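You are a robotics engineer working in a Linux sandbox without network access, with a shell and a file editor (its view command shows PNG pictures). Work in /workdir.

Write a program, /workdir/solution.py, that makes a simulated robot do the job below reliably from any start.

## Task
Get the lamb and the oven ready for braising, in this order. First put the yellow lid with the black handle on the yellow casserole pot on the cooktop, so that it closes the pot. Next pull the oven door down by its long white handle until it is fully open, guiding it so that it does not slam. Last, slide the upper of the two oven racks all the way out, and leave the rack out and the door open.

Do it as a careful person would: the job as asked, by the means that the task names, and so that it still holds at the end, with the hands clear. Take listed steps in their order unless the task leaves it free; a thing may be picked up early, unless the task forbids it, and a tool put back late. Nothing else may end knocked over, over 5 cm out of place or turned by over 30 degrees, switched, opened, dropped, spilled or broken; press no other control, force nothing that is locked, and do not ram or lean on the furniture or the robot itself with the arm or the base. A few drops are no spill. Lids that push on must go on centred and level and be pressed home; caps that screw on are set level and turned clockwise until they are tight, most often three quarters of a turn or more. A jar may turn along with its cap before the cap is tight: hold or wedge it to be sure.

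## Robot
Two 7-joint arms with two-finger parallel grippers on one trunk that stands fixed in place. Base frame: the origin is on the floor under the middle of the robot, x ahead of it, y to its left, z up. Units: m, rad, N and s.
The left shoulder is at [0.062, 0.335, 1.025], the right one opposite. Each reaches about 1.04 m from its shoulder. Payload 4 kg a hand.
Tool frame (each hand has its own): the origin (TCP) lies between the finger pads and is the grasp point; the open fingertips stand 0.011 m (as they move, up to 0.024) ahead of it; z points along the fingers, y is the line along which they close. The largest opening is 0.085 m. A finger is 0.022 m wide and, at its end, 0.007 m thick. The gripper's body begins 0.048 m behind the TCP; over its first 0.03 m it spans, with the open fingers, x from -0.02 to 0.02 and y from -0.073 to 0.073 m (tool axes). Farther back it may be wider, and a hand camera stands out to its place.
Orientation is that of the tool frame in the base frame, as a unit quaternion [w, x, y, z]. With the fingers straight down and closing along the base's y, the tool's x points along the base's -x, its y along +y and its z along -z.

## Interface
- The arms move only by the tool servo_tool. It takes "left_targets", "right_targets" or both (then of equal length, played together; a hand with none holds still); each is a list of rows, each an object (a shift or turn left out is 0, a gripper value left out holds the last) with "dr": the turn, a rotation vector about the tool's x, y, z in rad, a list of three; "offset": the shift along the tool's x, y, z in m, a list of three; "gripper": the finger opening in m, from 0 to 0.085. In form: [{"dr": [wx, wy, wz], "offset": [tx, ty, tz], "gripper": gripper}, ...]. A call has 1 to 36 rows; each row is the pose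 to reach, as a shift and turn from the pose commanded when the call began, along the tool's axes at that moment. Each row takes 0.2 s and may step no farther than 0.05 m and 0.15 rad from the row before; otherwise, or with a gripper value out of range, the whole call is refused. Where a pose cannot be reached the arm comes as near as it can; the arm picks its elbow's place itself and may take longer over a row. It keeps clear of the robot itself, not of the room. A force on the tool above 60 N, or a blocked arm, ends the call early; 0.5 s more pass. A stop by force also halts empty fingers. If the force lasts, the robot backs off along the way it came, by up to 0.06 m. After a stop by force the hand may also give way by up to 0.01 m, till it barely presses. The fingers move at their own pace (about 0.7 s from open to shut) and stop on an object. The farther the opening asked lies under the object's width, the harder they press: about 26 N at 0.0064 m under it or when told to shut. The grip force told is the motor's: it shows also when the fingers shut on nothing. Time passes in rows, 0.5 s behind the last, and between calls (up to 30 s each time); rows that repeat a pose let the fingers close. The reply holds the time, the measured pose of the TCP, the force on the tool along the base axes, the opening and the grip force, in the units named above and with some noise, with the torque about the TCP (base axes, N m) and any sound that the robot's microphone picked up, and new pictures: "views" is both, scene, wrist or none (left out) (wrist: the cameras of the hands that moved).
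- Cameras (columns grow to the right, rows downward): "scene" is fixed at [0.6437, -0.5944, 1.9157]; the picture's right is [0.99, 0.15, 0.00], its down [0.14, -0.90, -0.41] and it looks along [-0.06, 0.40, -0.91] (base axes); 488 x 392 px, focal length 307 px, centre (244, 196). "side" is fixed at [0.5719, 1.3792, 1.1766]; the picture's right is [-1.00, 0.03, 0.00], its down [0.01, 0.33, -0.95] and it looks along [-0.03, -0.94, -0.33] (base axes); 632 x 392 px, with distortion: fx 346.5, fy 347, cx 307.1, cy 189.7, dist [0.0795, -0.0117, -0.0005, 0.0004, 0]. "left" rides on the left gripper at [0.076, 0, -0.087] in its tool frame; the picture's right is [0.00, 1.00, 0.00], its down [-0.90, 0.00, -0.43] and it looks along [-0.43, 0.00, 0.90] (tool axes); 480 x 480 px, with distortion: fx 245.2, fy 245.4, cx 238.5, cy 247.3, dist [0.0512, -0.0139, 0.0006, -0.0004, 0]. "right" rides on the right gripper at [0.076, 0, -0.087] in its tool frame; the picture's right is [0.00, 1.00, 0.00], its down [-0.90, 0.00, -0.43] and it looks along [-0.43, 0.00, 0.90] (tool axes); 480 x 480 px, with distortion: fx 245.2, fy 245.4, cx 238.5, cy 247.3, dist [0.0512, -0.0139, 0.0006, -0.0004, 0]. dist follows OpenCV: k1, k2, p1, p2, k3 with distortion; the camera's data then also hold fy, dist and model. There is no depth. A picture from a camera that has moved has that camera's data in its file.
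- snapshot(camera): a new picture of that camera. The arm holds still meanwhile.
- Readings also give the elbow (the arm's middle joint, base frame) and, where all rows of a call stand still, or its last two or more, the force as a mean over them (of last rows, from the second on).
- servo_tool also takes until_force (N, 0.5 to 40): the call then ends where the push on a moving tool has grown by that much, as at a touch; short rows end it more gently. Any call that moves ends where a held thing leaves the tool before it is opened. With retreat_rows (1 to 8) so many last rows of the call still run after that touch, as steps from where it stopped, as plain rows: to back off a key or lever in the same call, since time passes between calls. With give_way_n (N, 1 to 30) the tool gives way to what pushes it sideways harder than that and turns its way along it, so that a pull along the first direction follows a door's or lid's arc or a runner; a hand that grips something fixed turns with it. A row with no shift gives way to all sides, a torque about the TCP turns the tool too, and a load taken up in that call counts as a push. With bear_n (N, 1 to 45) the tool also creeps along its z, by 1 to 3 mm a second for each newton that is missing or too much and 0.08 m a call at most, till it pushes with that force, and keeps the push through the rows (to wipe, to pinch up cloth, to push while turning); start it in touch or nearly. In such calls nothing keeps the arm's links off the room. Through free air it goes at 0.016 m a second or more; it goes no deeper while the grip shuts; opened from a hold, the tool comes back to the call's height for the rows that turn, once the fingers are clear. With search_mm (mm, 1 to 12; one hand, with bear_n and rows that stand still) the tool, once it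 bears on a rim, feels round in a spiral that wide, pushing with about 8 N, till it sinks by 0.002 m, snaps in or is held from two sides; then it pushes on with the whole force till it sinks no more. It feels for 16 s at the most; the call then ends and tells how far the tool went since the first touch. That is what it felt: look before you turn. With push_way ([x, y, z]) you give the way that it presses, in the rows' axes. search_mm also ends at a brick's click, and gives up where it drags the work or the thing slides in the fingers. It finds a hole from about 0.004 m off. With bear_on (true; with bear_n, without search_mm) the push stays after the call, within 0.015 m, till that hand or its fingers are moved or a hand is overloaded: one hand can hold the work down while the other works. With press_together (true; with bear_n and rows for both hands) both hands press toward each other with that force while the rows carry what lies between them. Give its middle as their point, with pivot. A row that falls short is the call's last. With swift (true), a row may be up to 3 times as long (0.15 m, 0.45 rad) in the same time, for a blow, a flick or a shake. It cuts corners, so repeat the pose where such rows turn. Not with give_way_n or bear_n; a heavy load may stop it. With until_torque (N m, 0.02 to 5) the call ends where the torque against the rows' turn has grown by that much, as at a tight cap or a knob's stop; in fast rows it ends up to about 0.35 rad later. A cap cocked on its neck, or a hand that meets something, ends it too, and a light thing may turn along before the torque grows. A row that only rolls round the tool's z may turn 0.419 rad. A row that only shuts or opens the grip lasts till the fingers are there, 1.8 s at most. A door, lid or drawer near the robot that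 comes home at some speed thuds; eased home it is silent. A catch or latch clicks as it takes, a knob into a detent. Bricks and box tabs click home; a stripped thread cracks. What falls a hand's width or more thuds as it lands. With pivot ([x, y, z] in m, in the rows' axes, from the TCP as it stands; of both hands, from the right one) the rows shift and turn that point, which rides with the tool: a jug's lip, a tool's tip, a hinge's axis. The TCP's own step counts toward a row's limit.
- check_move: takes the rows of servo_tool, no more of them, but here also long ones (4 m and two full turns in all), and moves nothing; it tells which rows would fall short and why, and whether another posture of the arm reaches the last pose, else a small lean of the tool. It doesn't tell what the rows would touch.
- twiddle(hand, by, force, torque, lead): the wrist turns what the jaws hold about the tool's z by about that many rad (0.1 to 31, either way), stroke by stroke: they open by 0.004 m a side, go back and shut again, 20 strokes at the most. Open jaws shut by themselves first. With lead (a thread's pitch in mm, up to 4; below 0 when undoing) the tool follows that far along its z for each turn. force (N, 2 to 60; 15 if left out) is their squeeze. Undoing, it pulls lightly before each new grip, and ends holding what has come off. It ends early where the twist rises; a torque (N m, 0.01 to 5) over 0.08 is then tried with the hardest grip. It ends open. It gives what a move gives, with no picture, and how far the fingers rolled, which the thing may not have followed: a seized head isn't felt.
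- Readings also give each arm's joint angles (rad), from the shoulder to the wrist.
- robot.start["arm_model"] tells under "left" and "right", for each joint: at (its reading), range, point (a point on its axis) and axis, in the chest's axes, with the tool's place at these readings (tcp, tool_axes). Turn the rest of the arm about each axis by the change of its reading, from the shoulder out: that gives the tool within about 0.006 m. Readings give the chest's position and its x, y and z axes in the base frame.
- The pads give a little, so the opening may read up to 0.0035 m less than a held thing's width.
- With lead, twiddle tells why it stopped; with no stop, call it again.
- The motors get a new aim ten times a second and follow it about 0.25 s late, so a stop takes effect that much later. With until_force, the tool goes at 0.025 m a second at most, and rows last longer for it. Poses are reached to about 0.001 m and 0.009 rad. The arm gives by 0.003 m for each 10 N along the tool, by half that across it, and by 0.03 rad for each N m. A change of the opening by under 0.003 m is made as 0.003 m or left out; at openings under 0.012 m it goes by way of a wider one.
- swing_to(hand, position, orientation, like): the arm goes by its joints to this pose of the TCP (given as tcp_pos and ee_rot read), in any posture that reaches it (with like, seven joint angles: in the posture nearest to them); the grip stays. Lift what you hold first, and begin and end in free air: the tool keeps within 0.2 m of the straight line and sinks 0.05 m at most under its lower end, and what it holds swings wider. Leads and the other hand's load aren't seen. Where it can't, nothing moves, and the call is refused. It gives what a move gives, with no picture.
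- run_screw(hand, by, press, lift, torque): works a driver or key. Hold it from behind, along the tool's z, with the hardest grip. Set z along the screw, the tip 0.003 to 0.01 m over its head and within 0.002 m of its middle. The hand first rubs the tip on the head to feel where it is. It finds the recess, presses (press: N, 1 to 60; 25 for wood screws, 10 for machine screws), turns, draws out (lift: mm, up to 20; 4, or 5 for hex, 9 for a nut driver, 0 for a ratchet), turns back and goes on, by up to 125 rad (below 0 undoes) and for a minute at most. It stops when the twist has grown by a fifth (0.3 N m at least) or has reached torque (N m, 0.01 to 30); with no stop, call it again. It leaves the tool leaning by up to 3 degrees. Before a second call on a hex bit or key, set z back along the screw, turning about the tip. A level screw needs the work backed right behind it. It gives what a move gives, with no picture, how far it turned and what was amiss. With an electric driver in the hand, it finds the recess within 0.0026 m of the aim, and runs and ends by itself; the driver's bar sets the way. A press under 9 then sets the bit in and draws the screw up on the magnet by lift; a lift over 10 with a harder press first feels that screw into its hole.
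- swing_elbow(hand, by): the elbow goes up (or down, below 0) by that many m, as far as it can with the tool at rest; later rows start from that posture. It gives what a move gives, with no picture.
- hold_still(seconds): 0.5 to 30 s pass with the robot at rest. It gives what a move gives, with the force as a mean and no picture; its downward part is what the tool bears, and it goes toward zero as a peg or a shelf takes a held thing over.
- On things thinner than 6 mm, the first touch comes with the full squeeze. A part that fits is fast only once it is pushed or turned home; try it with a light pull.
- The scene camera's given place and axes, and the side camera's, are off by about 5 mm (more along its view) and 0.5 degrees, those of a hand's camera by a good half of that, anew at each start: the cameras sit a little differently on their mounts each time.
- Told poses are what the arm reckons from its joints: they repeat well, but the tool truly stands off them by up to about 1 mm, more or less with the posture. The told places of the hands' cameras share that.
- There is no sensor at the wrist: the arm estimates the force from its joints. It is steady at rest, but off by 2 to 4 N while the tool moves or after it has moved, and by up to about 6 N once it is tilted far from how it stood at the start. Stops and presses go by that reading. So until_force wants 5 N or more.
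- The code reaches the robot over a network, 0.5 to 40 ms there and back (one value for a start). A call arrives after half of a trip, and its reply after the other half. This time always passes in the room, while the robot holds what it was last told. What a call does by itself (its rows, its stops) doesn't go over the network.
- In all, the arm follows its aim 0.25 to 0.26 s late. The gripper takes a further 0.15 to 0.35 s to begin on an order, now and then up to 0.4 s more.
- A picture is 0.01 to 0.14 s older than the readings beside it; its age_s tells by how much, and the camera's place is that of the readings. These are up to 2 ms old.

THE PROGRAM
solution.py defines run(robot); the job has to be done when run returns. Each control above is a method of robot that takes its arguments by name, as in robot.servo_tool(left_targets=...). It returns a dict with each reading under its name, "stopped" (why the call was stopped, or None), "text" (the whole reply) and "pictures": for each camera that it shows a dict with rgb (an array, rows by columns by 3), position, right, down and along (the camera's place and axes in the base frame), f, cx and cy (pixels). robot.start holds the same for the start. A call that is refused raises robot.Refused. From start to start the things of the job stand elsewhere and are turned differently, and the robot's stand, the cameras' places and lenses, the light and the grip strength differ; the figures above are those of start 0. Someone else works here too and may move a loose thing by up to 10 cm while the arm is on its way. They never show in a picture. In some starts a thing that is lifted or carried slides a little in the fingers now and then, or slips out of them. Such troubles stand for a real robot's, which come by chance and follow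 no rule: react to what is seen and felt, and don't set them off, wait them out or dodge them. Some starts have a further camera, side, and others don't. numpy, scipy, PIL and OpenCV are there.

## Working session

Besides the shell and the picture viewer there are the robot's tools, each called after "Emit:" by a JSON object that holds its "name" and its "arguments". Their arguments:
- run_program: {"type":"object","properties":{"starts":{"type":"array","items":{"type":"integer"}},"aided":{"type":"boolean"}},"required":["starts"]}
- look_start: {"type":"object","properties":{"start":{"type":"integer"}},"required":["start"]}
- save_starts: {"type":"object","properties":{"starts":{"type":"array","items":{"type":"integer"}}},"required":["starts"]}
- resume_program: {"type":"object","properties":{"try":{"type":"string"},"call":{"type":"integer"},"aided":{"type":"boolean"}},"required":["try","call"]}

Start 0 reads:
time_s: 0.0
left_tcp_pos: [0.3259, 0.1894, 1.2521]
left_ee_rot: [0.001, -0.002, 1.0, 0.0]
left_contact_force: [0.0, 0.0, 0.0]
left_torque: [0.0, 0.0, 0.0]
left_opening: 0.0853
left_grasp_force: 0.1
left_joint angles: [0.422, 0.023, -0.063, 1.171, 0.002, 1.948, 2.653]
left_elbow: [0.0701, 0.331, 1.445]
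right_tcp_pos: [0.351, -0.1341, 1.183]
right_ee_rot: [-0.001, -0.001, 1.0, -0.001]
right_contact_force: [0.0, 0.0, 0.0]
right_torque: [0.0, 0.0, 0.0]
right_opening: 0.0853
right_grasp_force: 0.1
right_joint angles: [0.552, 0.099, -0.044, 1.316, 0.005, 1.73, 2.55]
right_elbow: [0.0981, -0.313, 1.4439]
chest position: [0.0001, -0.0001, 1.0249]
chest axes: [[1.0, 0.0, 0.0], [0.0, 1.0, 0.0], [0.0, 0.0, 1.0]]
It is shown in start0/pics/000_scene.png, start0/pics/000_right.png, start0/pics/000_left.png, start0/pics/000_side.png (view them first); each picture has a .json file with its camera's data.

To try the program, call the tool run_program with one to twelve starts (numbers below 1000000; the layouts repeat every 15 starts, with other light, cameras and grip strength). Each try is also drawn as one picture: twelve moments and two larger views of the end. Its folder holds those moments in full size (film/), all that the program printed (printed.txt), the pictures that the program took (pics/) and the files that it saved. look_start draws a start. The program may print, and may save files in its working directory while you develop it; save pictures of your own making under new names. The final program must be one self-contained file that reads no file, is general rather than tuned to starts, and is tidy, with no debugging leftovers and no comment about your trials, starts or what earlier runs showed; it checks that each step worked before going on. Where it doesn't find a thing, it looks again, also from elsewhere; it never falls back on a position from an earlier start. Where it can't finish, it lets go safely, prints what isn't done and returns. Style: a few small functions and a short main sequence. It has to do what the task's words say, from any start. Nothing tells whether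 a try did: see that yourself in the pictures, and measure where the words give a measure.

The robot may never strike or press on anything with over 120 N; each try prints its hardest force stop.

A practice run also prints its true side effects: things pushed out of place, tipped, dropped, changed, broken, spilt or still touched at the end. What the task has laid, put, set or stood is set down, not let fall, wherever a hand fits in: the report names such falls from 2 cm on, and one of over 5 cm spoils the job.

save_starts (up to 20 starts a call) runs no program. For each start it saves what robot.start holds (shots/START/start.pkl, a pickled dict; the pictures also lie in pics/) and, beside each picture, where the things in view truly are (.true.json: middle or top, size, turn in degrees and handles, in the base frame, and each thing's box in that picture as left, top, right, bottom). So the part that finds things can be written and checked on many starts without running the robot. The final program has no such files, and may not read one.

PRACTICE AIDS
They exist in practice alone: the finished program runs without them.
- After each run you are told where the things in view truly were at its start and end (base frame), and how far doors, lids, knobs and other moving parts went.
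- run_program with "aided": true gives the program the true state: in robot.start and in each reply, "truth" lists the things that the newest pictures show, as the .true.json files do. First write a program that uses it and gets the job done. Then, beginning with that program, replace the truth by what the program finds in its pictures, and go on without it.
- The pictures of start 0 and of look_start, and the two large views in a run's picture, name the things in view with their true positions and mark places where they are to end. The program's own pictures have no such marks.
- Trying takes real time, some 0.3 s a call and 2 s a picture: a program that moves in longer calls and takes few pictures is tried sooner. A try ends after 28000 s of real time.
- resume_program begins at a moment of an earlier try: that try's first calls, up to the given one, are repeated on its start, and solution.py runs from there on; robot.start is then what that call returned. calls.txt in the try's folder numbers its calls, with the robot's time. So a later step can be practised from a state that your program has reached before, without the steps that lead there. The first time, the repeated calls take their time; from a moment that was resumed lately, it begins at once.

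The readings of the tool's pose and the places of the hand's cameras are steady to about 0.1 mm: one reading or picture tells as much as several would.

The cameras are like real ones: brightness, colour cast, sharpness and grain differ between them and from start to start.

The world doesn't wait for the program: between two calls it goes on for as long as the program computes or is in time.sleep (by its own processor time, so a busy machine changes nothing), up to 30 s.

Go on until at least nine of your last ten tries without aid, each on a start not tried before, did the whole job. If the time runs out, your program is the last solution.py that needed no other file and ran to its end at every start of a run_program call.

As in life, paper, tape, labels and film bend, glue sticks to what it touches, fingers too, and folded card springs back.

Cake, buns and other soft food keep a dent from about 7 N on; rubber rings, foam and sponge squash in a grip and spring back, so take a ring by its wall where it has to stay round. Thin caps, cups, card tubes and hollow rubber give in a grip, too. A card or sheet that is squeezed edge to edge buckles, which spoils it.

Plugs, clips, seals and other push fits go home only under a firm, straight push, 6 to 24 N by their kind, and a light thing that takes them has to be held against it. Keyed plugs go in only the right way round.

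```bash
cd /workdir; ls -laR . | head -50; for f in start0/pics/*.json; do echo $f; cat $f; echo; done; nproc; free -g; python3 -c "import cv2,scipy,numpy;print(cv2.__version__,scipy.__version__,numpy.__version__)"; pip list 2>/dev/null
```

```text
.:
total 16
drwxr-xr-x  4 agent agent 4096 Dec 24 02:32 .
drwxr-xr-x 22 root  root  4096 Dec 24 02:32 ..
drwxr-xr-x  2 agent agent 4096 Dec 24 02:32 pics
drwxr-xr-x  3 agent agent 4096 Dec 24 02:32 start0

./pics:
total 8
drwxr-xr-x 2 agent agent 4096 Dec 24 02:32 .
drwxr-xr-x 4 agent agent 4096 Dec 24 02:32 ..

./start0:
total 12
drwxr-xr-x 3 agent agent 4096 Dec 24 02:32 .
drwxr-xr-x 4 agent agent 4096 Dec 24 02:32 ..
drwxr-xr-x 2 agent agent 4096 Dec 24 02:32 pics

./start0/pics:
total 1240
drwxr-xr-x 2 agent agent   4096 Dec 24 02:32 .
drwxr-xr-x 3 agent agent   4096 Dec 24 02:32 ..
-rw-r--r-- 1 agent agent    274 Jan  1  1970 000_left.json
-rw-r--r-- 1 agent agent 305941 Jan  1  1970 000_left.png
-rw-r--r-- 1 agent agent    277 Jan  1  1970 000_right.json
-rw-r--r-- 1 agent agent 316232 Jan  1  1970 000_right.png
-rw-r--r-- 1 agent agent    196 Jan  1  1970 000_scene.json
-rw-r--r-- 1 agent agent 330462 Jan  1  1970 000_scene.png
-rw-r--r-- 1 agent agent    277 Jan  1  1970 000_side.json
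-rw-r--r-- 1 agent agent 286452 Jan  1  1970 000_side.png
start0/pics/000_left.json
{"position": [0.2497, 0.1883, 1.3385], "right": [-0.0029, 1.0, 0.0011], "down": [0.9016, 0.0021, 0.4325], "along": [0.4325, 0.0022, -0.9016], "f": 245.2, "cx": 238.5, "cy": 247.3, "fy": 245.4, "dist": [0.0512, -0.0139, 0.0006, -0.0004, 0], "model": "radial", "age_s": 0.022}
start0/pics/000_right.json
{"position": [0.2742, -0.1328, 1.2692], "right": [-0.0012, 1.0, -0.0009], "down": [0.9027, 0.0015, 0.4302], "along": [0.4302, -0.0003, -0.9027], "f": 245.2, "cx": 238.5, "cy": 247.3, "fy": 245.4, "dist": [0.0512, -0.0139, 0.0006, -0.0004, 0], "model": "radial", "age_s": 0.031}
start0/pics/000_scene.json
{"position": [0.6437, -0.5944, 1.9157], "right": [0.988, 0.1543, 0.0], "down": [0.141, -0.9029, -0.4061], "along": [-0.0627, 0.4012, -0.9138], "f": 307.2, "cx": 244.0, "cy": 196.0, "age_s": 0.059}
start0/pics/000_side.json
{"position": [0.5719, 1.3792, 1.1766], "right": [-0.9994, 0.0343, 0.0], "down": [0.0112, 0.3264, -0.9452], "along": [-0.0324, -0.9446, -0.3266], "f": 346.5, "cx": 307.1, "cy": 189.7, "fy": 347.0, "dist": [0.0795, -0.0117, -0.0005, 0.0004, 0], "model": "radial", "age_s": 0.082}
2
               total        used        free      shared  buff/cache   available
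Mem:               3           0           3           0           0           3
Swap:              0           0           0
4.12.0 1.16.1 2.3.5
```

View /workdir/start0/pics/000_scene.png

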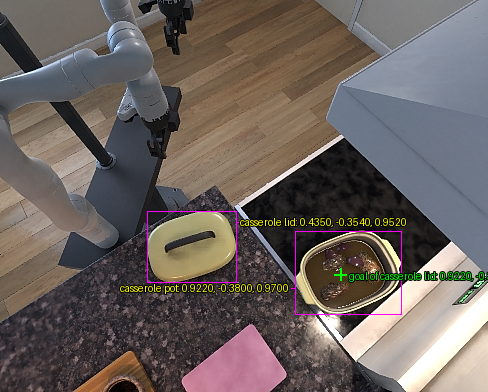

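View /workdir/start0/pics/000_right.png

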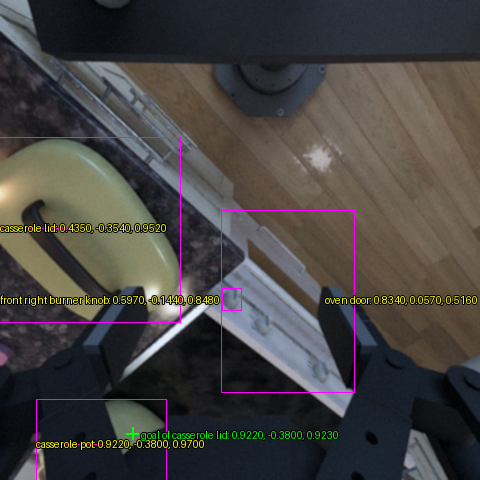

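View /workdir/start0/pics/000_left.png

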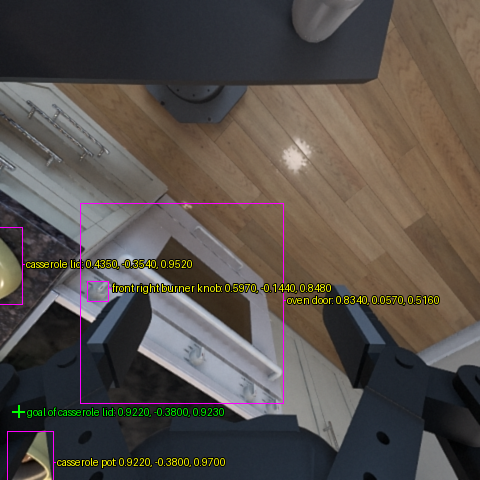

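View /workdir/start0/pics/000_side.png

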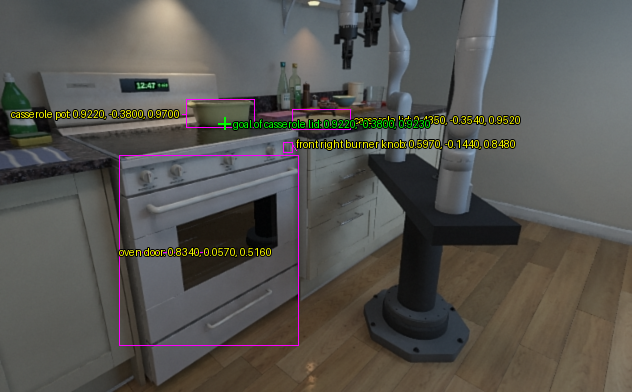

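Emit:
{"name": "save_starts", "arguments": {"starts": [0,1,2,3,4,5,6,7,8,9,10,11,12,13,14]}}

```text
shots/0: start.pkl, pics/000_scene.true.json, pics/000_right.true.json, pics/000_left.true.json, pics/000_side.true.json
shots/1: start.pkl, pics/000_scene.true.json, pics/000_right.true.json, pics/000_left.true.json, pics/000_side.true.json
shots/2: start.pkl, pics/000_scene.true.json, pics/000_right.true.json, pics/000_left.true.json, pics/000_side.true.json
shots/3: start.pkl, pics/000_scene.true.json, pics/000_right.true.json, pics/000_left.true.json, pics/000_side.true.json
shots/4: start.pkl, pics/000_scene.true.json, pics/000_right.true.json, pics/000_left.true.json, pics/000_side.true.json
shots/5: start.pkl, pics/000_scene.true.json, pics/000_right.true.json, pics/000_left.true.json, pics/000_side.true.json
shots/6: start.pkl, pics/000_scene.true.json, pics/000_right.true.json, pics/000_left.true.json, pics/000_side.true.json
shots/7: start.pkl, pics/000_scene.true.json, pics/000_right.true.json, pics/000_left.true.json, pics/000_side.true.json
shots/8: start.pkl, pics/000_scene.true.json, pics/000_right.true.json, pics/000_left.true.json, pics/000_side.true.json
shots/9: start.pkl, pics/000_scene.true.json, pics/000_right.true.json, pics/000_left.true.json, pics/000_side.true.json
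shots/10: start.pkl, pics/000_scene.true.json, pics/000_right.true.json, pics/000_left.true.json, pics/000_side.true.json
shots/11: start.pkl, pics/000_scene.true.json, pics/000_right.true.json, pics/000_left.true.json, pics/000_side.true.json
shots/12: start.pkl, pics/000_scene.true.json, pics/000_right.true.json, pics/000_left.true.json, pics/000_side.true.json
shots/13: start.pkl, pics/000_scene.true.json, pics/000_right.true.json, pics/000_left.true.json, pics/000_side.true.json
shots/14: start.pkl, pics/000_scene.true.json, pics/000_right.true.json, pics/000_left.true.json, pics/000_side.true.json
```

```bash
cd /workdir; ls shots/0 shots/0/pics; for c in scene right left side; do cat shots/0/pics/000_$c.true.json; echo; done; python3 -c "
import pickle,pprint
s=pickle.load(open('shots/0/start.pkl','rb'))
for k,v in s.items():
    if k=='pictures':
        for c,p in v.items(): print(c,{a:(b if a!='rgb' else b.shape) for a,b in p.items()})
    else: print(k, ':', pprint.pformat(v,width=200))
"
```

```text
shots/0:
pics
start.pkl

shots/0/pics:
000_left.json
000_left.png
000_left.true.json
000_right.json
000_right.png
000_right.true.json
000_scene.json
000_scene.png
000_scene.true.json
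000_side.json
000_side.png
000_side.true.json
{"time_s": 0.0, "things": [{"name": "casserole lid", "centre": [0.435, -0.354, 0.952], "size": [0.284, 0.208, 0.074], "yaw": 27.0, "tilt": 0, "foot_top_z": [0.915, 0.988], "handles": [[0.435, -0.354, 0.983]], "box": [147, 211, 236, 282]}, {"name": "casserole pot", "centre": [0.922, -0.38, 0.97], "size": [0.313, 0.202, 0.11], "yaw": -150.0, "tilt": 0, "foot_top_z": [0.915, 1.025], "handles": [[1.05, -0.306, 1.012], [0.795, -0.453, 1.012]], "box": [295, 231, 401, 314]}, {"name": "oven door", "centre": [0.834, 0.057, 0.516], "handles": [[0.784, 0.106, 0.745]], "moves": "turns", "axis": [-0.71, -0.71, 0.0], "pivot": [0.824, 0.067, 0.239], "now": -0.0, "shut_open": [0.0, 88.0]}, {"name": "front right burner knob", "centre": [0.597, -0.144, 0.848], "handles": [[0.595, -0.143, 0.848]], "moves": "turns", "axis": [0.71, -0.71, 0.0], "pivot": [0.606, -0.153, 0.848], "now": 0.0, "shut_open": [0.0, 190.0]}]}
{"time_s": 0.0, "things": [{"name": "casserole lid", "centre": [0.435, -0.354, 0.952], "size": [0.284, 0.208, 0.074], "yaw": 27.0, "tilt": 0, "foot_top_z": [0.915, 0.988], "handles": [[0.435, -0.354, 0.983]], "box": [-12, 137, 180, 322]}, {"name": "casserole pot", "centre": [0.922, -0.38, 0.97], "size": [0.313, 0.202, 0.11], "yaw": -150.0, "tilt": 0, "foot_top_z": [0.915, 1.025], "handles": [[1.05, -0.306, 1.012], [0.795, -0.453, 1.012]], "box": [36, 399, 166, 489]}, {"name": "oven door", "centre": [0.834, 0.057, 0.516], "handles": [[0.784, 0.106, 0.745]], "moves": "turns", "axis": [-0.71, -0.71, 0.0], "pivot": [0.824, 0.067, 0.239], "now": -0.0, "shut_open": [0.0, 88.0], "box": [221, 210, 354, 392]}, {"name": "front right burner knob", "centre": [0.597, -0.144, 0.848], "handles": [[0.595, -0.143, 0.848]], "moves": "turns", "axis": [0.71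, -0.71, 0.0], "pivot": [0.606, -0.153, 0.848], "now": 0.0, "shut_open": [0.0, 190.0], "box": [222, 288, 241, 310]}]}
{"time_s": 0.0, "things": [{"name": "casserole lid", "centre": [0.435, -0.354, 0.952], "size": [0.284, 0.208, 0.074], "yaw": 27.0, "tilt": 0, "foot_top_z": [0.915, 0.988], "handles": [[0.435, -0.354, 0.983]], "box": [-11, 227, 22, 304]}, {"name": "casserole pot", "centre": [0.922, -0.38, 0.97], "size": [0.313, 0.202, 0.11], "yaw": -150.0, "tilt": 0, "foot_top_z": [0.915, 1.025], "handles": [[1.05, -0.306, 1.012], [0.795, -0.453, 1.012]], "box": [7, 431, 53, 491]}, {"name": "oven door", "centre": [0.834, 0.057, 0.516], "handles": [[0.784, 0.106, 0.745]], "moves": "turns", "axis": [-0.71, -0.71, 0.0], "pivot": [0.824, 0.067, 0.239], "now": -0.0, "shut_open": [0.0, 88.0], "box": [80, 203, 283, 403]}, {"name": "front right burner knob", "centre": [0.597, -0.144, 0.848], "handles": [[0.595, -0.143, 0.848]], "moves": "turns", "axis": [0.71, -0.71, 0.0], "pivot": [0.606, -0.153, 0.848], "now": 0.0, "shut_open": [0.0, 190.0], "box": [87, 281, 108, 301]}]}
{"time_s": 0.0, "things": [{"name": "casserole lid", "centre": [0.435, -0.354, 0.952], "size": [0.284, 0.208, 0.074], "yaw": 27.0, "tilt": 0, "foot_top_z": [0.915, 0.988], "handles": [[0.435, -0.354, 0.983]], "box": [292, 109, 350, 129]}, {"name": "casserole pot", "centre": [0.922, -0.38, 0.97], "size": [0.313, 0.202, 0.11], "yaw": -150.0, "tilt": 0, "foot_top_z": [0.915, 1.025], "handles": [[1.05, -0.306, 1.012], [0.795, -0.453, 1.012]], "box": [186, 99, 254, 127]}, {"name": "oven door", "centre": [0.834, 0.057, 0.516], "handles": [[0.784, 0.106, 0.745]], "moves": "turns", "axis": [-0.71, -0.71, 0.0], "pivot": [0.824, 0.067, 0.239], "now": -0.0, "shut_open": [0.0, 88.0], "box": [119, 155, 298, 345]}, {"name": "front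 right burner knob", "centre": [0.597, -0.144, 0.848], "handles": [[0.595, -0.143, 0.848]], "moves": "turns", "axis": [0.71, -0.71, 0.0], "pivot": [0.606, -0.153, 0.848], "now": 0.0, "shut_open": [0.0, 190.0], "box": [283, 142, 292, 152]}]}
stopped : None
text : ('time_s: 0.0\n'
 'left_tcp_pos: [0.3259, 0.1894, 1.2521]\n'
 'left_ee_rot: [0.001, -0.002, 1.0, 0.0]\n'
 'left_contact_force: [0.0, 0.0, 0.0]\n'
 'left_torque: [0.0, 0.0, 0.0]\n'
 'left_opening: 0.0853\n'
 'left_grasp_force: 0.1\n'
 'left_joint angles: [0.422, 0.023, -0.063, 1.171, 0.002, 1.948, 2.653]\n'
 'left_elbow: [0.0701, 0.331, 1.445]\n'
 'right_tcp_pos: [0.351, -0.1341, 1.183]\n'
 'right_ee_rot: [-0.001, -0.001, 1.0, -0.001]\n'
 'right_contact_force: [0.0, 0.0, 0.0]\n'
 'right_torque: [0.0, 0.0, 0.0]\n'
 'right_opening: 0.0853\n'
 'right_grasp_force: 0.1\n'
 'right_joint angles: [0.552, 0.099, -0.044, 1.316, 0.005, 1.73, 2.55]\n'
 'right_elbow: [0.0981, -0.313, 1.4439]\n'
 'chest position: [0.0001, -0.0001, 1.0249]\n'
 'chest axes: [[1.0, 0.0, 0.0], [0.0, 1.0, 0.0], [0.0, 0.0, 1.0]]')
time_s : 0.0
left_tcp_pos : [0.3259, 0.1894, 1.2521]
left_ee_rot : [0.001, -0.002, 1.0, 0.0]
left_contact_force : [0.0, 0.0, 0.0]
left_torque : [0.0, 0.0, 0.0]
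left_opening : 0.0853
left_grasp_force : 0.1
left_joint angles : [0.422, 0.023, -0.063, 1.171, 0.002, 1.948, 2.653]
left_elbow : [0.0701, 0.331, 1.445]
right_tcp_pos : [0.351, -0.1341, 1.183]
right_ee_rot : [-0.001, -0.001, 1.0, -0.001]
right_contact_force : [0.0, 0.0, 0.0]
right_torque : [0.0, 0.0, 0.0]
right_opening : 0.0853
right_grasp_force : 0.1
right_joint angles : [0.552, 0.099, -0.044, 1.316, 0.005, 1.73, 2.55]
right_elbow : [0.0981, -0.313, 1.4439]
chest position : [0.0001, -0.0001, 1.0249]
chest axes : [[1.0, 0.0, 0.0], [0.0, 1.0, 0.0], [0.0, 0.0, 1.0]]
scene {'position': array([ 0.6437, -0.5944,  1.9157]), 'right': array([0.988 , 0.1543, 0.    ]), 'down': array([ 0.141 , -0.9029, -0.4061]), 'along': array([-0.0627,  0.4012, -0.9138]), 'f': 307.2, 'cx': 244.0, 'cy': 196.0, 'age_s': 0.059, 'rgb': (392, 488, 3)}
right {'position': array([ 0.2742, -0.1328,  1.2692]), 'right': array([-1.2e-03,  1.0e+00, -9.0e-04]), 'down': array([0.9027, 0.0015, 0.4302]), 'along': array([ 4.302e-01, -3.000e-04, -9.027e-01]), 'f': 245.2, 'cx': 238.5, 'cy': 247.3, 'fy': 245.4, 'dist': array([ 0.0512, -0.0139,  0.0006, -0.0004,  0.    ]), 'model': 'radial', 'age_s': 0.031, 'rgb': (480, 480, 3)}
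left {'position': array([0.2497, 0.1883, 1.3385]), 'right': array([-0.0029,  1.    ,  0.0011]), 'down': array([0.9016, 0.0021, 0.4325]), 'along': array([ 0.4325,  0.0022, -0.9016]), 'f': 245.2, 'cx': 238.5, 'cy': 247.3, 'fy': 245.4, 'dist': array([ 0.0512, -0.0139,  0.0006, -0.0004,  0.    ]), 'model': 'radial', 'age_s': 0.022, 'rgb': (480, 480, 3)}
side {'position': array([0.5719, 1.3792, 1.1766]), 'right': array([-0.9994,  0.0343,  0.    ]), 'down': array([ 0.0112,  0.3264, -0.9452]), 'along': array([-0.0324, -0.9446, -0.3266]), 'f': 346.5, 'cx': 307.1, 'cy': 189.7, 'fy': 347.0, 'dist': array([ 0.0795, -0.0117, -0.0005,  0.0004,  0.    ]), 'model': 'radial', 'age_s': 0.082, 'rgb': (392, 632, 3)}
arm_model : {'left': {'at': [0.42307, 0.02199, -0.06196, 1.17077, 0.00209, 1.94779, 2.65377],
          'axis': [[0.0, 0.0, -1.0], [0.4105, 0.9119, 0.0], [0.02, -0.009, 0.9998], [0.4663, 0.8847, -0.0014], [0.8224, -0.4329, 0.3691], [0.4656, 0.885, 0.0005], [0.0012, 0.0, -1.0]],
          'point': [[0.06, 0.33, -0.1284], [0.0622, 0.3349, 0.0], [0.069, 0.3388, 0.2103], [0.0703, 0.3313, 0.4207], [0.2387, 0.2354, 0.4976], [0.3257, 0.1894, 0.5367], [0.3259, 0.1893, 0.3693]],
          'range': [[-3.05433, 3.05433], [-2.19911, 2.19911], [-3.05433, 3.05433], [0.03491, 2.53073], [-3.05433, 3.05433], [-2.04204, 2.04204], [-3.05433, 3.05433]],
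          'slides': [False, False, False, False, False, False, False],
          'tcp': [0.326, 0.1893, 0.2272],
          'tool_axes': [[-1.0, -0.0036, -0.0012], [-0.0036, 1.0, 0.0], [0.0012, 0.0, -1.0]]},
 'right': {'at': [0.5517, 0.09896, -0.04381, 1.31545, 0.00524, 1.72945, 2.54923],
           'axis': [[0.0, 0.0, 1.0], [-0.5241, 0.8517, 0.0], [-0.0842, -0.0518, -0.9951], [-0.5607, 0.828, 0.0043], [-0.8183, -0.5533, -0.1558], [-0.5601, 0.8285, -0.0008], [0.0014, 0.0019, 1.0]],
           'point': [[0.06, -0.33, -0.1284],
                     [0.0628, -0.3346, 0.0],
                     [0.0839, -0.3291, 0.2094],
                     [0.098, -0.3129, 0.4187],
                     [0.265, -0.1923, 0.4512],
                     [0.3516, -0.1336, 0.4677],
                     [0.3512, -0.1337, 0.3003]],
           'range': [[-3.05433, 3.05433], [-2.19911, 2.19911], [-3.05433, 3.05433], [0.03491, 2.53073], [-3.05433, 3.05433], [-2.04204, 2.04204], [-3.05433, 3.05433]],
           'slides': [False, False, False, False, False, False, False],
           'tcp': [0.351, -0.134, 0.1582],
           'tool_axes': [[-1.0, -0.0021, 0.0014], [-0.0021, 1.0, -0.0019], [-0.0014, -0.0019, -1.0]]}}
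```

```bash
cd /workdir; mkdir -p dev; cat > dev/summ.py <<'E'
import pickle,json,numpy as np,sys,glob,os
from PIL import Image
def things(n):
    d={}
    for f in glob.glob(f'shots/{n}/pics/*.true.json'):
        for t in json.load(open(f))['things']: d.setdefault(t['name'],t)
    return d
if __name__=='__main__':
  for n in sorted(int(x) for x in os.listdir('shots')):
    s=pickle.load(open(f'shots/{n}/start.pkl','rb'))
    print('==',n,list(s['pictures']),s['chest position'],s['left_tcp_pos'],s['right_tcp_pos'], s['pictures']['scene']['position'], s['pictures']['scene']['along'],s['pictures']['scene']['f'],s['pictures']['scene']['rgb'].shape)
    for k,t in things(n).items():
        t=dict(t);t.pop('box',0);t.pop('name');print('   ',k,t)
E
python3 dev/summ.py
python3 - <<'E'
from PIL import Image
for cam in ['scene','side','left','right']:
    W=Image.new('RGB',(5*400,3*330))
    for n in range(15):
        try: im=Image.open(f'/workdir/shots/{n}/pics/000_{cam}.png')
        except: continue
        im.thumbnail((400,330)); W.paste(im,((n%5)*400,(n//5)*330))
    W.save(f'/workdir/dev/m_{cam}.png')
E
```

```text
== 0 ['scene', 'right', 'left', 'side'] [0.0001, -0.0001, 1.0249] [0.3259, 0.1894, 1.2521] [0.351, -0.1341, 1.183] [ 0.6437 -0.5944  1.9157] [-0.0627  0.4012 -0.9138] 307.2 (392, 488, 3)
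    casserole lid {'centre': [0.435, -0.354, 0.952], 'size': [0.284, 0.208, 0.074], 'yaw': 27.0, 'tilt': 0, 'foot_top_z': [0.915, 0.988], 'handles': [[0.435, -0.354, 0.983]]}
    casserole pot {'centre': [0.922, -0.38, 0.97], 'size': [0.313, 0.202, 0.11], 'yaw': -150.0, 'tilt': 0, 'foot_top_z': [0.915, 1.025], 'handles': [[1.05, -0.306, 1.012], [0.795, -0.453, 1.012]]}
    oven door {'centre': [0.834, 0.057, 0.516], 'handles': [[0.784, 0.106, 0.745]], 'moves': 'turns', 'axis': [-0.71, -0.71, 0.0], 'pivot': [0.824, 0.067, 0.239], 'now': -0.0, 'shut_open': [0.0, 88.0]}
    front right burner knob {'centre': [0.597, -0.144, 0.848], 'handles': [[0.595, -0.143, 0.848]], 'moves': 'turns', 'axis': [0.71, -0.71, 0.0], 'pivot': [0.606, -0.153, 0.848], 'now': 0.0, 'shut_open': [0.0, 190.0]}
== 1 ['scene', 'right', 'left', 'side'] [-0.0001, -0.0001, 1.0245] [0.3432, 0.154, 1.1836] [0.363, -0.0985, 1.1833] [0.6673 0.0586 2.0336] [-0.0647 -0.1602 -0.985 ] 302.8 (392, 488, 3)
    casserole lid {'centre': [0.302, -0.441, 0.952], 'size': [0.284, 0.208, 0.074], 'yaw': 33.0, 'tilt': 0, 'foot_top_z': [0.915, 0.988], 'handles': [[0.302, -0.441, 0.983]]}
    casserole pot {'centre': [0.958, -0.345, 0.97], 'size': [0.313, 0.202, 0.11], 'yaw': -150.0, 'tilt': 0, 'foot_top_z': [0.915, 1.025], 'handles': [[1.085, -0.271, 1.012], [0.83, -0.418, 1.012]]}
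    oven door {'centre': [0.869, 0.092, 0.516], 'handles': [[0.819, 0.142, 0.745]], 'moves': 'turns', 'axis': [-0.71, -0.71, 0.0], 'pivot': [0.859, 0.103, 0.239], 'now': -0.0, 'shut_open': [0.0, 88.0]}
    front right burner knob {'centre': [0.632, -0.109, 0.848], 'handles': [[0.631, -0.107, 0.848]], 'moves': 'turns', 'axis': [0.71, -0.71, 0.0], 'pivot': [0.641, -0.118, 0.848], 'now': 0.0, 'shut_open': [0.0, 190.0]}
== 2 ['scene', 'right', 'left', 'side'] [-0.0001, -0.0001, 1.0247] [0.3281, 0.1838, 1.2221] [0.3502, -0.1374, 1.2054] [ 0.6344 -0.199   2.0404] [-0.0529  0.0051 -0.9986] 382.2 (392, 488, 3)
    casserole lid {'centre': [0.444, -0.477, 0.952], 'size': [0.284, 0.208, 0.074], 'yaw': 148.0, 'tilt': 0, 'foot_top_z': [0.915, 0.988], 'handles': [[0.444, -0.477, 0.983]]}
    casserole pot {'centre': [0.958, -0.345, 0.97], 'size': [0.313, 0.202, 0.11], 'yaw': -150.0, 'tilt': 0, 'foot_top_z': [0.915, 1.025], 'handles': [[1.085, -0.271, 1.012], [0.83, -0.418, 1.012]]}
    oven door {'centre': [0.869, 0.092, 0.516], 'handles': [[0.819, 0.142, 0.745]], 'moves': 'turns', 'axis': [-0.71, -0.71, 0.0], 'pivot': [0.859, 0.103, 0.239], 'now': -0.0, 'shut_open': [0.0, 88.0]}
== 3 ['scene', 'right', 'left', 'side'] [-0.0001, 0.0001, 1.0248] [0.342, 0.1567, 1.2173] [0.348, -0.143, 1.1838] [0.7665 0.2027 1.9402] [-0.115  -0.3445 -0.9317] 322.5 (392, 488, 3)
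    casserole lid {'centre': [0.488, -0.479, 0.952], 'size': [0.284, 0.208, 0.074], 'yaw': -161.0, 'tilt': 0, 'foot_top_z': [0.915, 0.988], 'handles': [[0.488, -0.479, 0.983]]}
    casserole pot {'centre': [0.922, -0.38, 0.97], 'size': [0.313, 0.202, 0.11], 'yaw': -150.0, 'tilt': 0, 'foot_top_z': [0.915, 1.025], 'handles': [[1.05, -0.306, 1.012], [0.795, -0.453, 1.012]]}
    oven door {'centre': [0.834, 0.057, 0.516], 'handles': [[0.784, 0.107, 0.745]], 'moves': 'turns', 'axis': [-0.71, -0.71, 0.0], 'pivot': [0.824, 0.067, 0.239], 'now': -0.0, 'shut_open': [0.0, 88.0]}
    front right burner knob {'centre': [0.597, -0.144, 0.848], 'handles': [[0.595, -0.143, 0.848]], 'moves': 'turns', 'axis': [0.71, -0.71, 0.0], 'pivot': [0.606, -0.153, 0.848], 'now': 0.0, 'shut_open': [0.0, 190.0]}
== 4 ['scene', 'right', 'left', 'side'] [0.0001, 0.0001, 1.0247] [0.3889, 0.2452, 1.1833] [0.3487, -0.1407, 1.1836] [ 0.4006 -0.1545  1.9968] [ 0.2506 -0.005  -0.9681] 352.3 (392, 488, 3)
    casserole lid {'centre': [0.506, -0.341, 0.952], 'size': [0.284, 0.208, 0.074], 'yaw': -107.0, 'tilt': 0, 'foot_top_z': [0.915, 0.988], 'handles': [[0.506, -0.341, 0.983]]}
    casserole pot {'centre': [0.922, -0.38, 0.97], 'size': [0.313, 0.202, 0.11], 'yaw': -150.0, 'tilt': 0, 'foot_top_z': [0.915, 1.025], 'handles': [[1.05, -0.306, 1.012], [0.795, -0.453, 1.012]]}
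    oven door {'centre': [0.834, 0.057, 0.516], 'handles': [[0.784, 0.107, 0.745]], 'moves': 'turns', 'axis': [-0.71, -0.71, 0.0], 'pivot': [0.824, 0.067, 0.239], 'now': -0.0, 'shut_open': [0.0, 88.0]}
    front right burner knob {'centre': [0.597, -0.144, 0.848], 'handles': [[0.595, -0.143, 0.848]], 'moves': 'turns', 'axis': [0.71, -0.71, 0.0], 'pivot': [0.606, -0.153, 0.848], 'now': 0.0, 'shut_open': [0.0, 190.0]}
== 5 ['scene', 'right', 'left', 'side'] [0.0, 0.0, 1.0246] [0.3471, 0.1458, 1.1826] [0.3632, -0.099, 1.1833] [0.8335 0.2097 1.9155] [-0.1783 -0.3465 -0.9209] 354.8 (392, 488, 3)
    casserole lid {'centre': [0.454, -0.287, 0.952], 'size': [0.284, 0.208, 0.074], 'yaw': 55.0, 'tilt': 0, 'foot_top_z': [0.915, 0.988], 'handles': [[0.454, -0.287, 0.983]]}
    casserole pot {'centre': [0.922, -0.38, 0.97], 'size': [0.313, 0.202, 0.11], 'yaw': -150.0, 'tilt': 0, 'foot_top_z': [0.915, 1.025], 'handles': [[1.05, -0.306, 1.012], [0.795, -0.453, 1.012]]}
    oven door {'centre': [0.834, 0.057, 0.516], 'handles': [[0.784, 0.106, 0.745]], 'moves': 'turns', 'axis': [-0.71, -0.71, 0.0], 'pivot': [0.824, 0.067, 0.239], 'now': -0.0, 'shut_open': [0.0, 88.0]}
    front right burner knob {'centre': [0.597, -0.144, 0.848], 'handles': [[0.595, -0.143, 0.848]], 'moves': 'turns', 'axis': [0.71, -0.71, 0.0], 'pivot': [0.606, -0.153, 0.848], 'now': 0.0, 'shut_open': [0.0, 190.0]}
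== 6 ['scene', 'right', 'left', 'side'] [-0.0001, 0.0, 1.0248] [0.3924, 0.2399, 1.1839] [0.3664, -0.0869, 1.1831] [0.7132 0.0738 1.984 ] [-0.0249 -0.1617 -0.9865] 371.3 (392, 488, 3)
    casserole lid {'centre': [0.52, -0.262, 0.952], 'size': [0.284, 0.208, 0.074], 'yaw': -73.0, 'tilt': 0, 'foot_top_z': [0.915, 0.988], 'handles': [[0.52, -0.262, 0.983]]}
    casserole pot {'centre': [0.958, -0.345, 0.97], 'size': [0.313, 0.202, 0.11], 'yaw': -150.0, 'tilt': 0, 'foot_top_z': [0.915, 1.025], 'handles': [[1.085, -0.271, 1.012], [0.83, -0.418, 1.012]]}
    oven door {'centre': [0.869, 0.092, 0.516], 'handles': [[0.819, 0.142, 0.745]], 'moves': 'turns', 'axis': [-0.71, -0.71, 0.0], 'pivot': [0.859, 0.103, 0.239], 'now': -0.0, 'shut_open': [0.0, 88.0]}
    front right burner knob {'centre': [0.632, -0.109, 0.848], 'handles': [[0.631, -0.107, 0.848]], 'moves': 'turns', 'axis': [0.71, -0.71, 0.0], 'pivot': [0.641, -0.118, 0.848], 'now': 0.0, 'shut_open': [0.0, 190.0]}
== 7 ['scene', 'right', 'left', 'side'] [0.0001, -0.0, 1.0249] [0.3364, 0.1686, 1.1834] [0.3556, -0.1217, 1.1836] [ 0.4033 -0.3315  2.0131] [ 0.1453  0.0577 -0.9877] 302.4 (392, 488, 3)
    casserole lid {'centre': [0.425, -0.368, 0.952], 'size': [0.284, 0.208, 0.074], 'yaw': 48.0, 'tilt': 0, 'foot_top_z': [0.915, 0.988], 'handles': [[0.425, -0.368, 0.983]]}
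    casserole pot {'centre': [0.958, -0.344, 0.97], 'size': [0.313, 0.202, 0.11], 'yaw': -150.0, 'tilt': 0, 'foot_top_z': [0.915, 1.025], 'handles': [[1.085, -0.271, 1.012], [0.83, -0.418, 1.012]]}
    oven door {'centre': [0.869, 0.092, 0.516], 'handles': [[0.819, 0.142, 0.745]], 'moves': 'turns', 'axis': [-0.71, -0.71, 0.0], 'pivot': [0.859, 0.103, 0.239], 'now': -0.0, 'shut_open': [0.0, 88.0]}
    front right burner knob {'centre': [0.632, -0.108, 0.848], 'handles': [[0.631, -0.107, 0.848]], 'moves': 'turns', 'axis': [0.71, -0.71, 0.0], 'pivot': [0.641, -0.118, 0.848], 'now': 0.0, 'shut_open': [0.0, 190.0]}
== 8 ['scene', 'right', 'left', 'side'] [-0.0, 0.0002, 1.0247] [0.3344, 0.1725, 1.1835] [0.3553, -0.1248, 1.2173] [ 0.6121 -0.1642  2.0374] [-0.0698 -0.0632 -0.9956] 359.6 (392, 488, 3)
    casserole lid {'centre': [0.388, -0.37, 0.952], 'size': [0.284, 0.208, 0.074], 'yaw': 134.0, 'tilt': 0, 'foot_top_z': [0.915, 0.988], 'handles': [[0.388, -0.37, 0.983]]}
    casserole pot {'centre': [0.958, -0.344, 0.97], 'size': [0.313, 0.202, 0.11], 'yaw': -150.0, 'tilt': 0, 'foot_top_z': [0.915, 1.025], 'handles': [[1.085, -0.271, 1.012], [0.83, -0.418, 1.012]]}
    oven door {'centre': [0.869, 0.092, 0.516], 'handles': [[0.819, 0.142, 0.745]], 'moves': 'turns', 'axis': [-0.71, -0.71, 0.0], 'pivot': [0.859, 0.103, 0.239], 'now': -0.0, 'shut_open': [0.0, 88.0]}
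== 9 ['scene', 'right', 'left', 'side'] [-0.0001, -0.0, 1.0247] [0.3354, 0.1686, 1.1836] [0.3651, -0.0922, 1.1843] [0.5945 0.1309 2.0117] [ 0.0822 -0.2995 -0.9505] 238.0 (392, 488, 3)
    casserole lid {'centre': [0.447, -0.454, 0.952], 'size': [0.284, 0.208, 0.074], 'yaw': 46.0, 'tilt': 0, 'foot_top_z': [0.915, 0.988], 'handles': [[0.447, -0.454, 0.983]]}
    casserole pot {'centre': [0.958, -0.345, 0.97], 'size': [0.313, 0.202, 0.11], 'yaw': -150.0, 'tilt': 0, 'foot_top_z': [0.915, 1.025], 'handles': [[1.085, -0.271, 1.012], [0.83, -0.418, 1.012]]}
    oven door {'centre': [0.869, 0.092, 0.516], 'handles': [[0.819, 0.142, 0.745]], 'moves': 'turns', 'axis': [-0.71, -0.71, 0.0], 'pivot': [0.859, 0.103, 0.239], 'now': -0.0, 'shut_open': [0.0, 88.0]}
    front right burner knob {'centre': [0.632, -0.109, 0.848], 'handles': [[0.631, -0.107, 0.848]], 'moves': 'turns', 'axis': [0.71, -0.71, 0.0], 'pivot': [0.641, -0.118, 0.848], 'now': 0.0, 'shut_open': [0.0, 190.0]}
== 10 ['scene', 'right', 'left', 'side'] [0.0, -0.0, 1.0248] [0.3976, 0.2311, 1.1834] [0.3493, -0.1396, 1.2133] [ 0.6714 -0.1367  2.0061] [-0.1218 -0.0076 -0.9925] 358.7 (392, 488, 3)
    casserole lid {'centre': [0.434, -0.378, 0.952], 'size': [0.284, 0.208, 0.074], 'yaw': 116.0, 'tilt': 0, 'foot_top_z': [0.915, 0.988], 'handles': [[0.434, -0.378, 0.983]]}
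    casserole pot {'centre': [0.922, -0.38, 0.97], 'size': [0.313, 0.202, 0.11], 'yaw': -150.0, 'tilt': 0, 'foot_top_z': [0.915, 1.025], 'handles': [[1.05, -0.306, 1.012], [0.795, -0.453, 1.012]]}
    oven door {'centre': [0.834, 0.057, 0.516], 'handles': [[0.784, 0.107, 0.745]], 'moves': 'turns', 'axis': [-0.71, -0.71, 0.0], 'pivot': [0.824, 0.067, 0.239], 'now': -0.0, 'shut_open': [0.0, 88.0]}
    front right burner knob {'centre': [0.597, -0.144, 0.848], 'handles': [[0.595, -0.143, 0.848]], 'moves': 'turns', 'axis': [0.71, -0.71, 0.0], 'pivot': [0.606, -0.153, 0.848], 'now': 0.0, 'shut_open': [0.0, 190.0]}
== 11 ['scene', 'right', 'left', 'side'] [-0.0001, -0.0002, 1.0247] [0.332, 0.178, 1.2176] [0.3568, -0.1213, 1.1834] [0.8353 0.1863 1.9486] [-0.2    -0.3318 -0.9219] 332.6 (392, 488, 3)
    casserole lid {'centre': [0.458, -0.363, 0.952], 'size': [0.284, 0.208, 0.074], 'yaw': -66.0, 'tilt': 0, 'foot_top_z': [0.915, 0.988], 'handles': [[0.458, -0.363, 0.983]]}
    casserole pot {'centre': [0.958, -0.345, 0.97], 'size': [0.313, 0.202, 0.11], 'yaw': -150.0, 'tilt': 0, 'foot_top_z': [0.915, 1.025], 'handles': [[1.085, -0.271, 1.012], [0.83, -0.418, 1.012]]}
    oven door {'centre': [0.869, 0.092, 0.516], 'handles': [[0.819, 0.142, 0.745]], 'moves': 'turns', 'axis': [-0.71, -0.71, 0.0], 'pivot': [0.859, 0.103, 0.239], 'now': -0.0, 'shut_open': [0.0, 88.0]}
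    front right burner knob {'centre': [0.632, -0.109, 0.848], 'handles': [[0.631, -0.107, 0.848]], 'moves': 'turns', 'axis': [0.71, -0.71, 0.0], 'pivot': [0.641, -0.118, 0.848], 'now': 0.0, 'shut_open': [0.0, 190.0]}
== 12 ['scene', 'right', 'left', 'side'] [0.0001, 0.0, 1.0248] [0.3975, 0.2301, 1.1833] [0.367, -0.0828, 1.183] [ 0.6003 -0.2344  2.0344] [-0.054  -0.037  -0.9979] 346.0 (392, 488, 3)
    casserole lid {'centre': [0.443, -0.431, 0.952], 'size': [0.284, 0.208, 0.074], 'yaw': 135.0, 'tilt': 0, 'foot_top_z': [0.915, 0.988], 'handles': [[0.443, -0.431, 0.983]]}
    casserole pot {'centre': [0.958, -0.345, 0.97], 'size': [0.313, 0.202, 0.11], 'yaw': -150.0, 'tilt': 0, 'foot_top_z': [0.915, 1.025], 'handles': [[1.085, -0.271, 1.012], [0.83, -0.418, 1.012]]}
    oven door {'centre': [0.869, 0.092, 0.516], 'handles': [[0.819, 0.142, 0.745]], 'moves': 'turns', 'axis': [-0.71, -0.71, 0.0], 'pivot': [0.859, 0.103, 0.239], 'now': -0.0, 'shut_open': [0.0, 88.0]}
    front right burner knob {'centre': [0.632, -0.109, 0.848], 'handles': [[0.631, -0.107, 0.848]], 'moves': 'turns', 'axis': [0.71, -0.71, 0.0], 'pivot': [0.641, -0.118, 0.848], 'now': 0.0, 'shut_open': [0.0, 190.0]}
== 13 ['scene', 'right', 'left', 'side'] [-0.0001, 0.0001, 1.0246] [0.3424, 0.1554, 1.1841] [0.3632, -0.0976, 1.184] [0.6576 0.133  1.9829] [ 0.0595 -0.2285 -0.9717] 278.7 (392, 488, 3)
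    casserole lid {'centre': [0.561, -0.337, 0.952], 'size': [0.284, 0.208, 0.074], 'yaw': -138.0, 'tilt': 0, 'foot_top_z': [0.915, 0.988], 'handles': [[0.561, -0.337, 0.983]]}
    casserole pot {'centre': [0.958, -0.344, 0.97], 'size': [0.313, 0.202, 0.11], 'yaw': -150.0, 'tilt': 0, 'foot_top_z': [0.915, 1.025], 'handles': [[1.085, -0.271, 1.012], [0.83, -0.418, 1.012]]}
    oven door {'centre': [0.869, 0.092, 0.516], 'handles': [[0.819, 0.142, 0.745]], 'moves': 'turns', 'axis': [-0.71, -0.71, 0.0], 'pivot': [0.859, 0.103, 0.239], 'now': -0.0, 'shut_open': [0.0, 88.0]}
    front right burner knob {'centre': [0.632, -0.108, 0.848], 'handles': [[0.631, -0.107, 0.848]], 'moves': 'turns', 'axis': [0.71, -0.71, 0.0], 'pivot': [0.641, -0.118, 0.848], 'now': 0.0, 'shut_open': [0.0, 190.0]}
== 14 ['scene', 'right', 'left', 'side'] [-0.0, 0.0003, 1.0249] [0.3361, 0.1687, 1.1837] [0.3448, -0.1502, 1.1835] [0.7368 0.1854 1.9469] [-0.0639 -0.2951 -0.9533] 341.8 (392, 488, 3)
    casserole lid {'centre': [0.491, -0.386, 0.952], 'size': [0.284, 0.208, 0.074], 'yaw': -120.0, 'tilt': 0, 'foot_top_z': [0.915, 0.988], 'handles': [[0.491, -0.386, 0.983]]}
    casserole pot {'centre': [0.922, -0.38, 0.97], 'size': [0.313, 0.202, 0.11], 'yaw': -150.0, 'tilt': 0, 'foot_top_z': [0.915, 1.025], 'handles': [[1.05, -0.306, 1.012], [0.795, -0.453, 1.012]]}
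    oven door {'centre': [0.834, 0.057, 0.516], 'handles': [[0.784, 0.107, 0.745]], 'moves': 'turns', 'axis': [-0.71, -0.71, 0.0], 'pivot': [0.824, 0.067, 0.239], 'now': -0.0, 'shut_open': [0.0, 88.0]}
    front right burner knob {'centre': [0.597, -0.144, 0.848], 'handles': [[0.595, -0.143, 0.848]], 'moves': 'turns', 'axis': [0.71, -0.71, 0.0], 'pivot': [0.606, -0.153, 0.848], 'now': 0.0, 'shut_open': [0.0, 190.0]}
```

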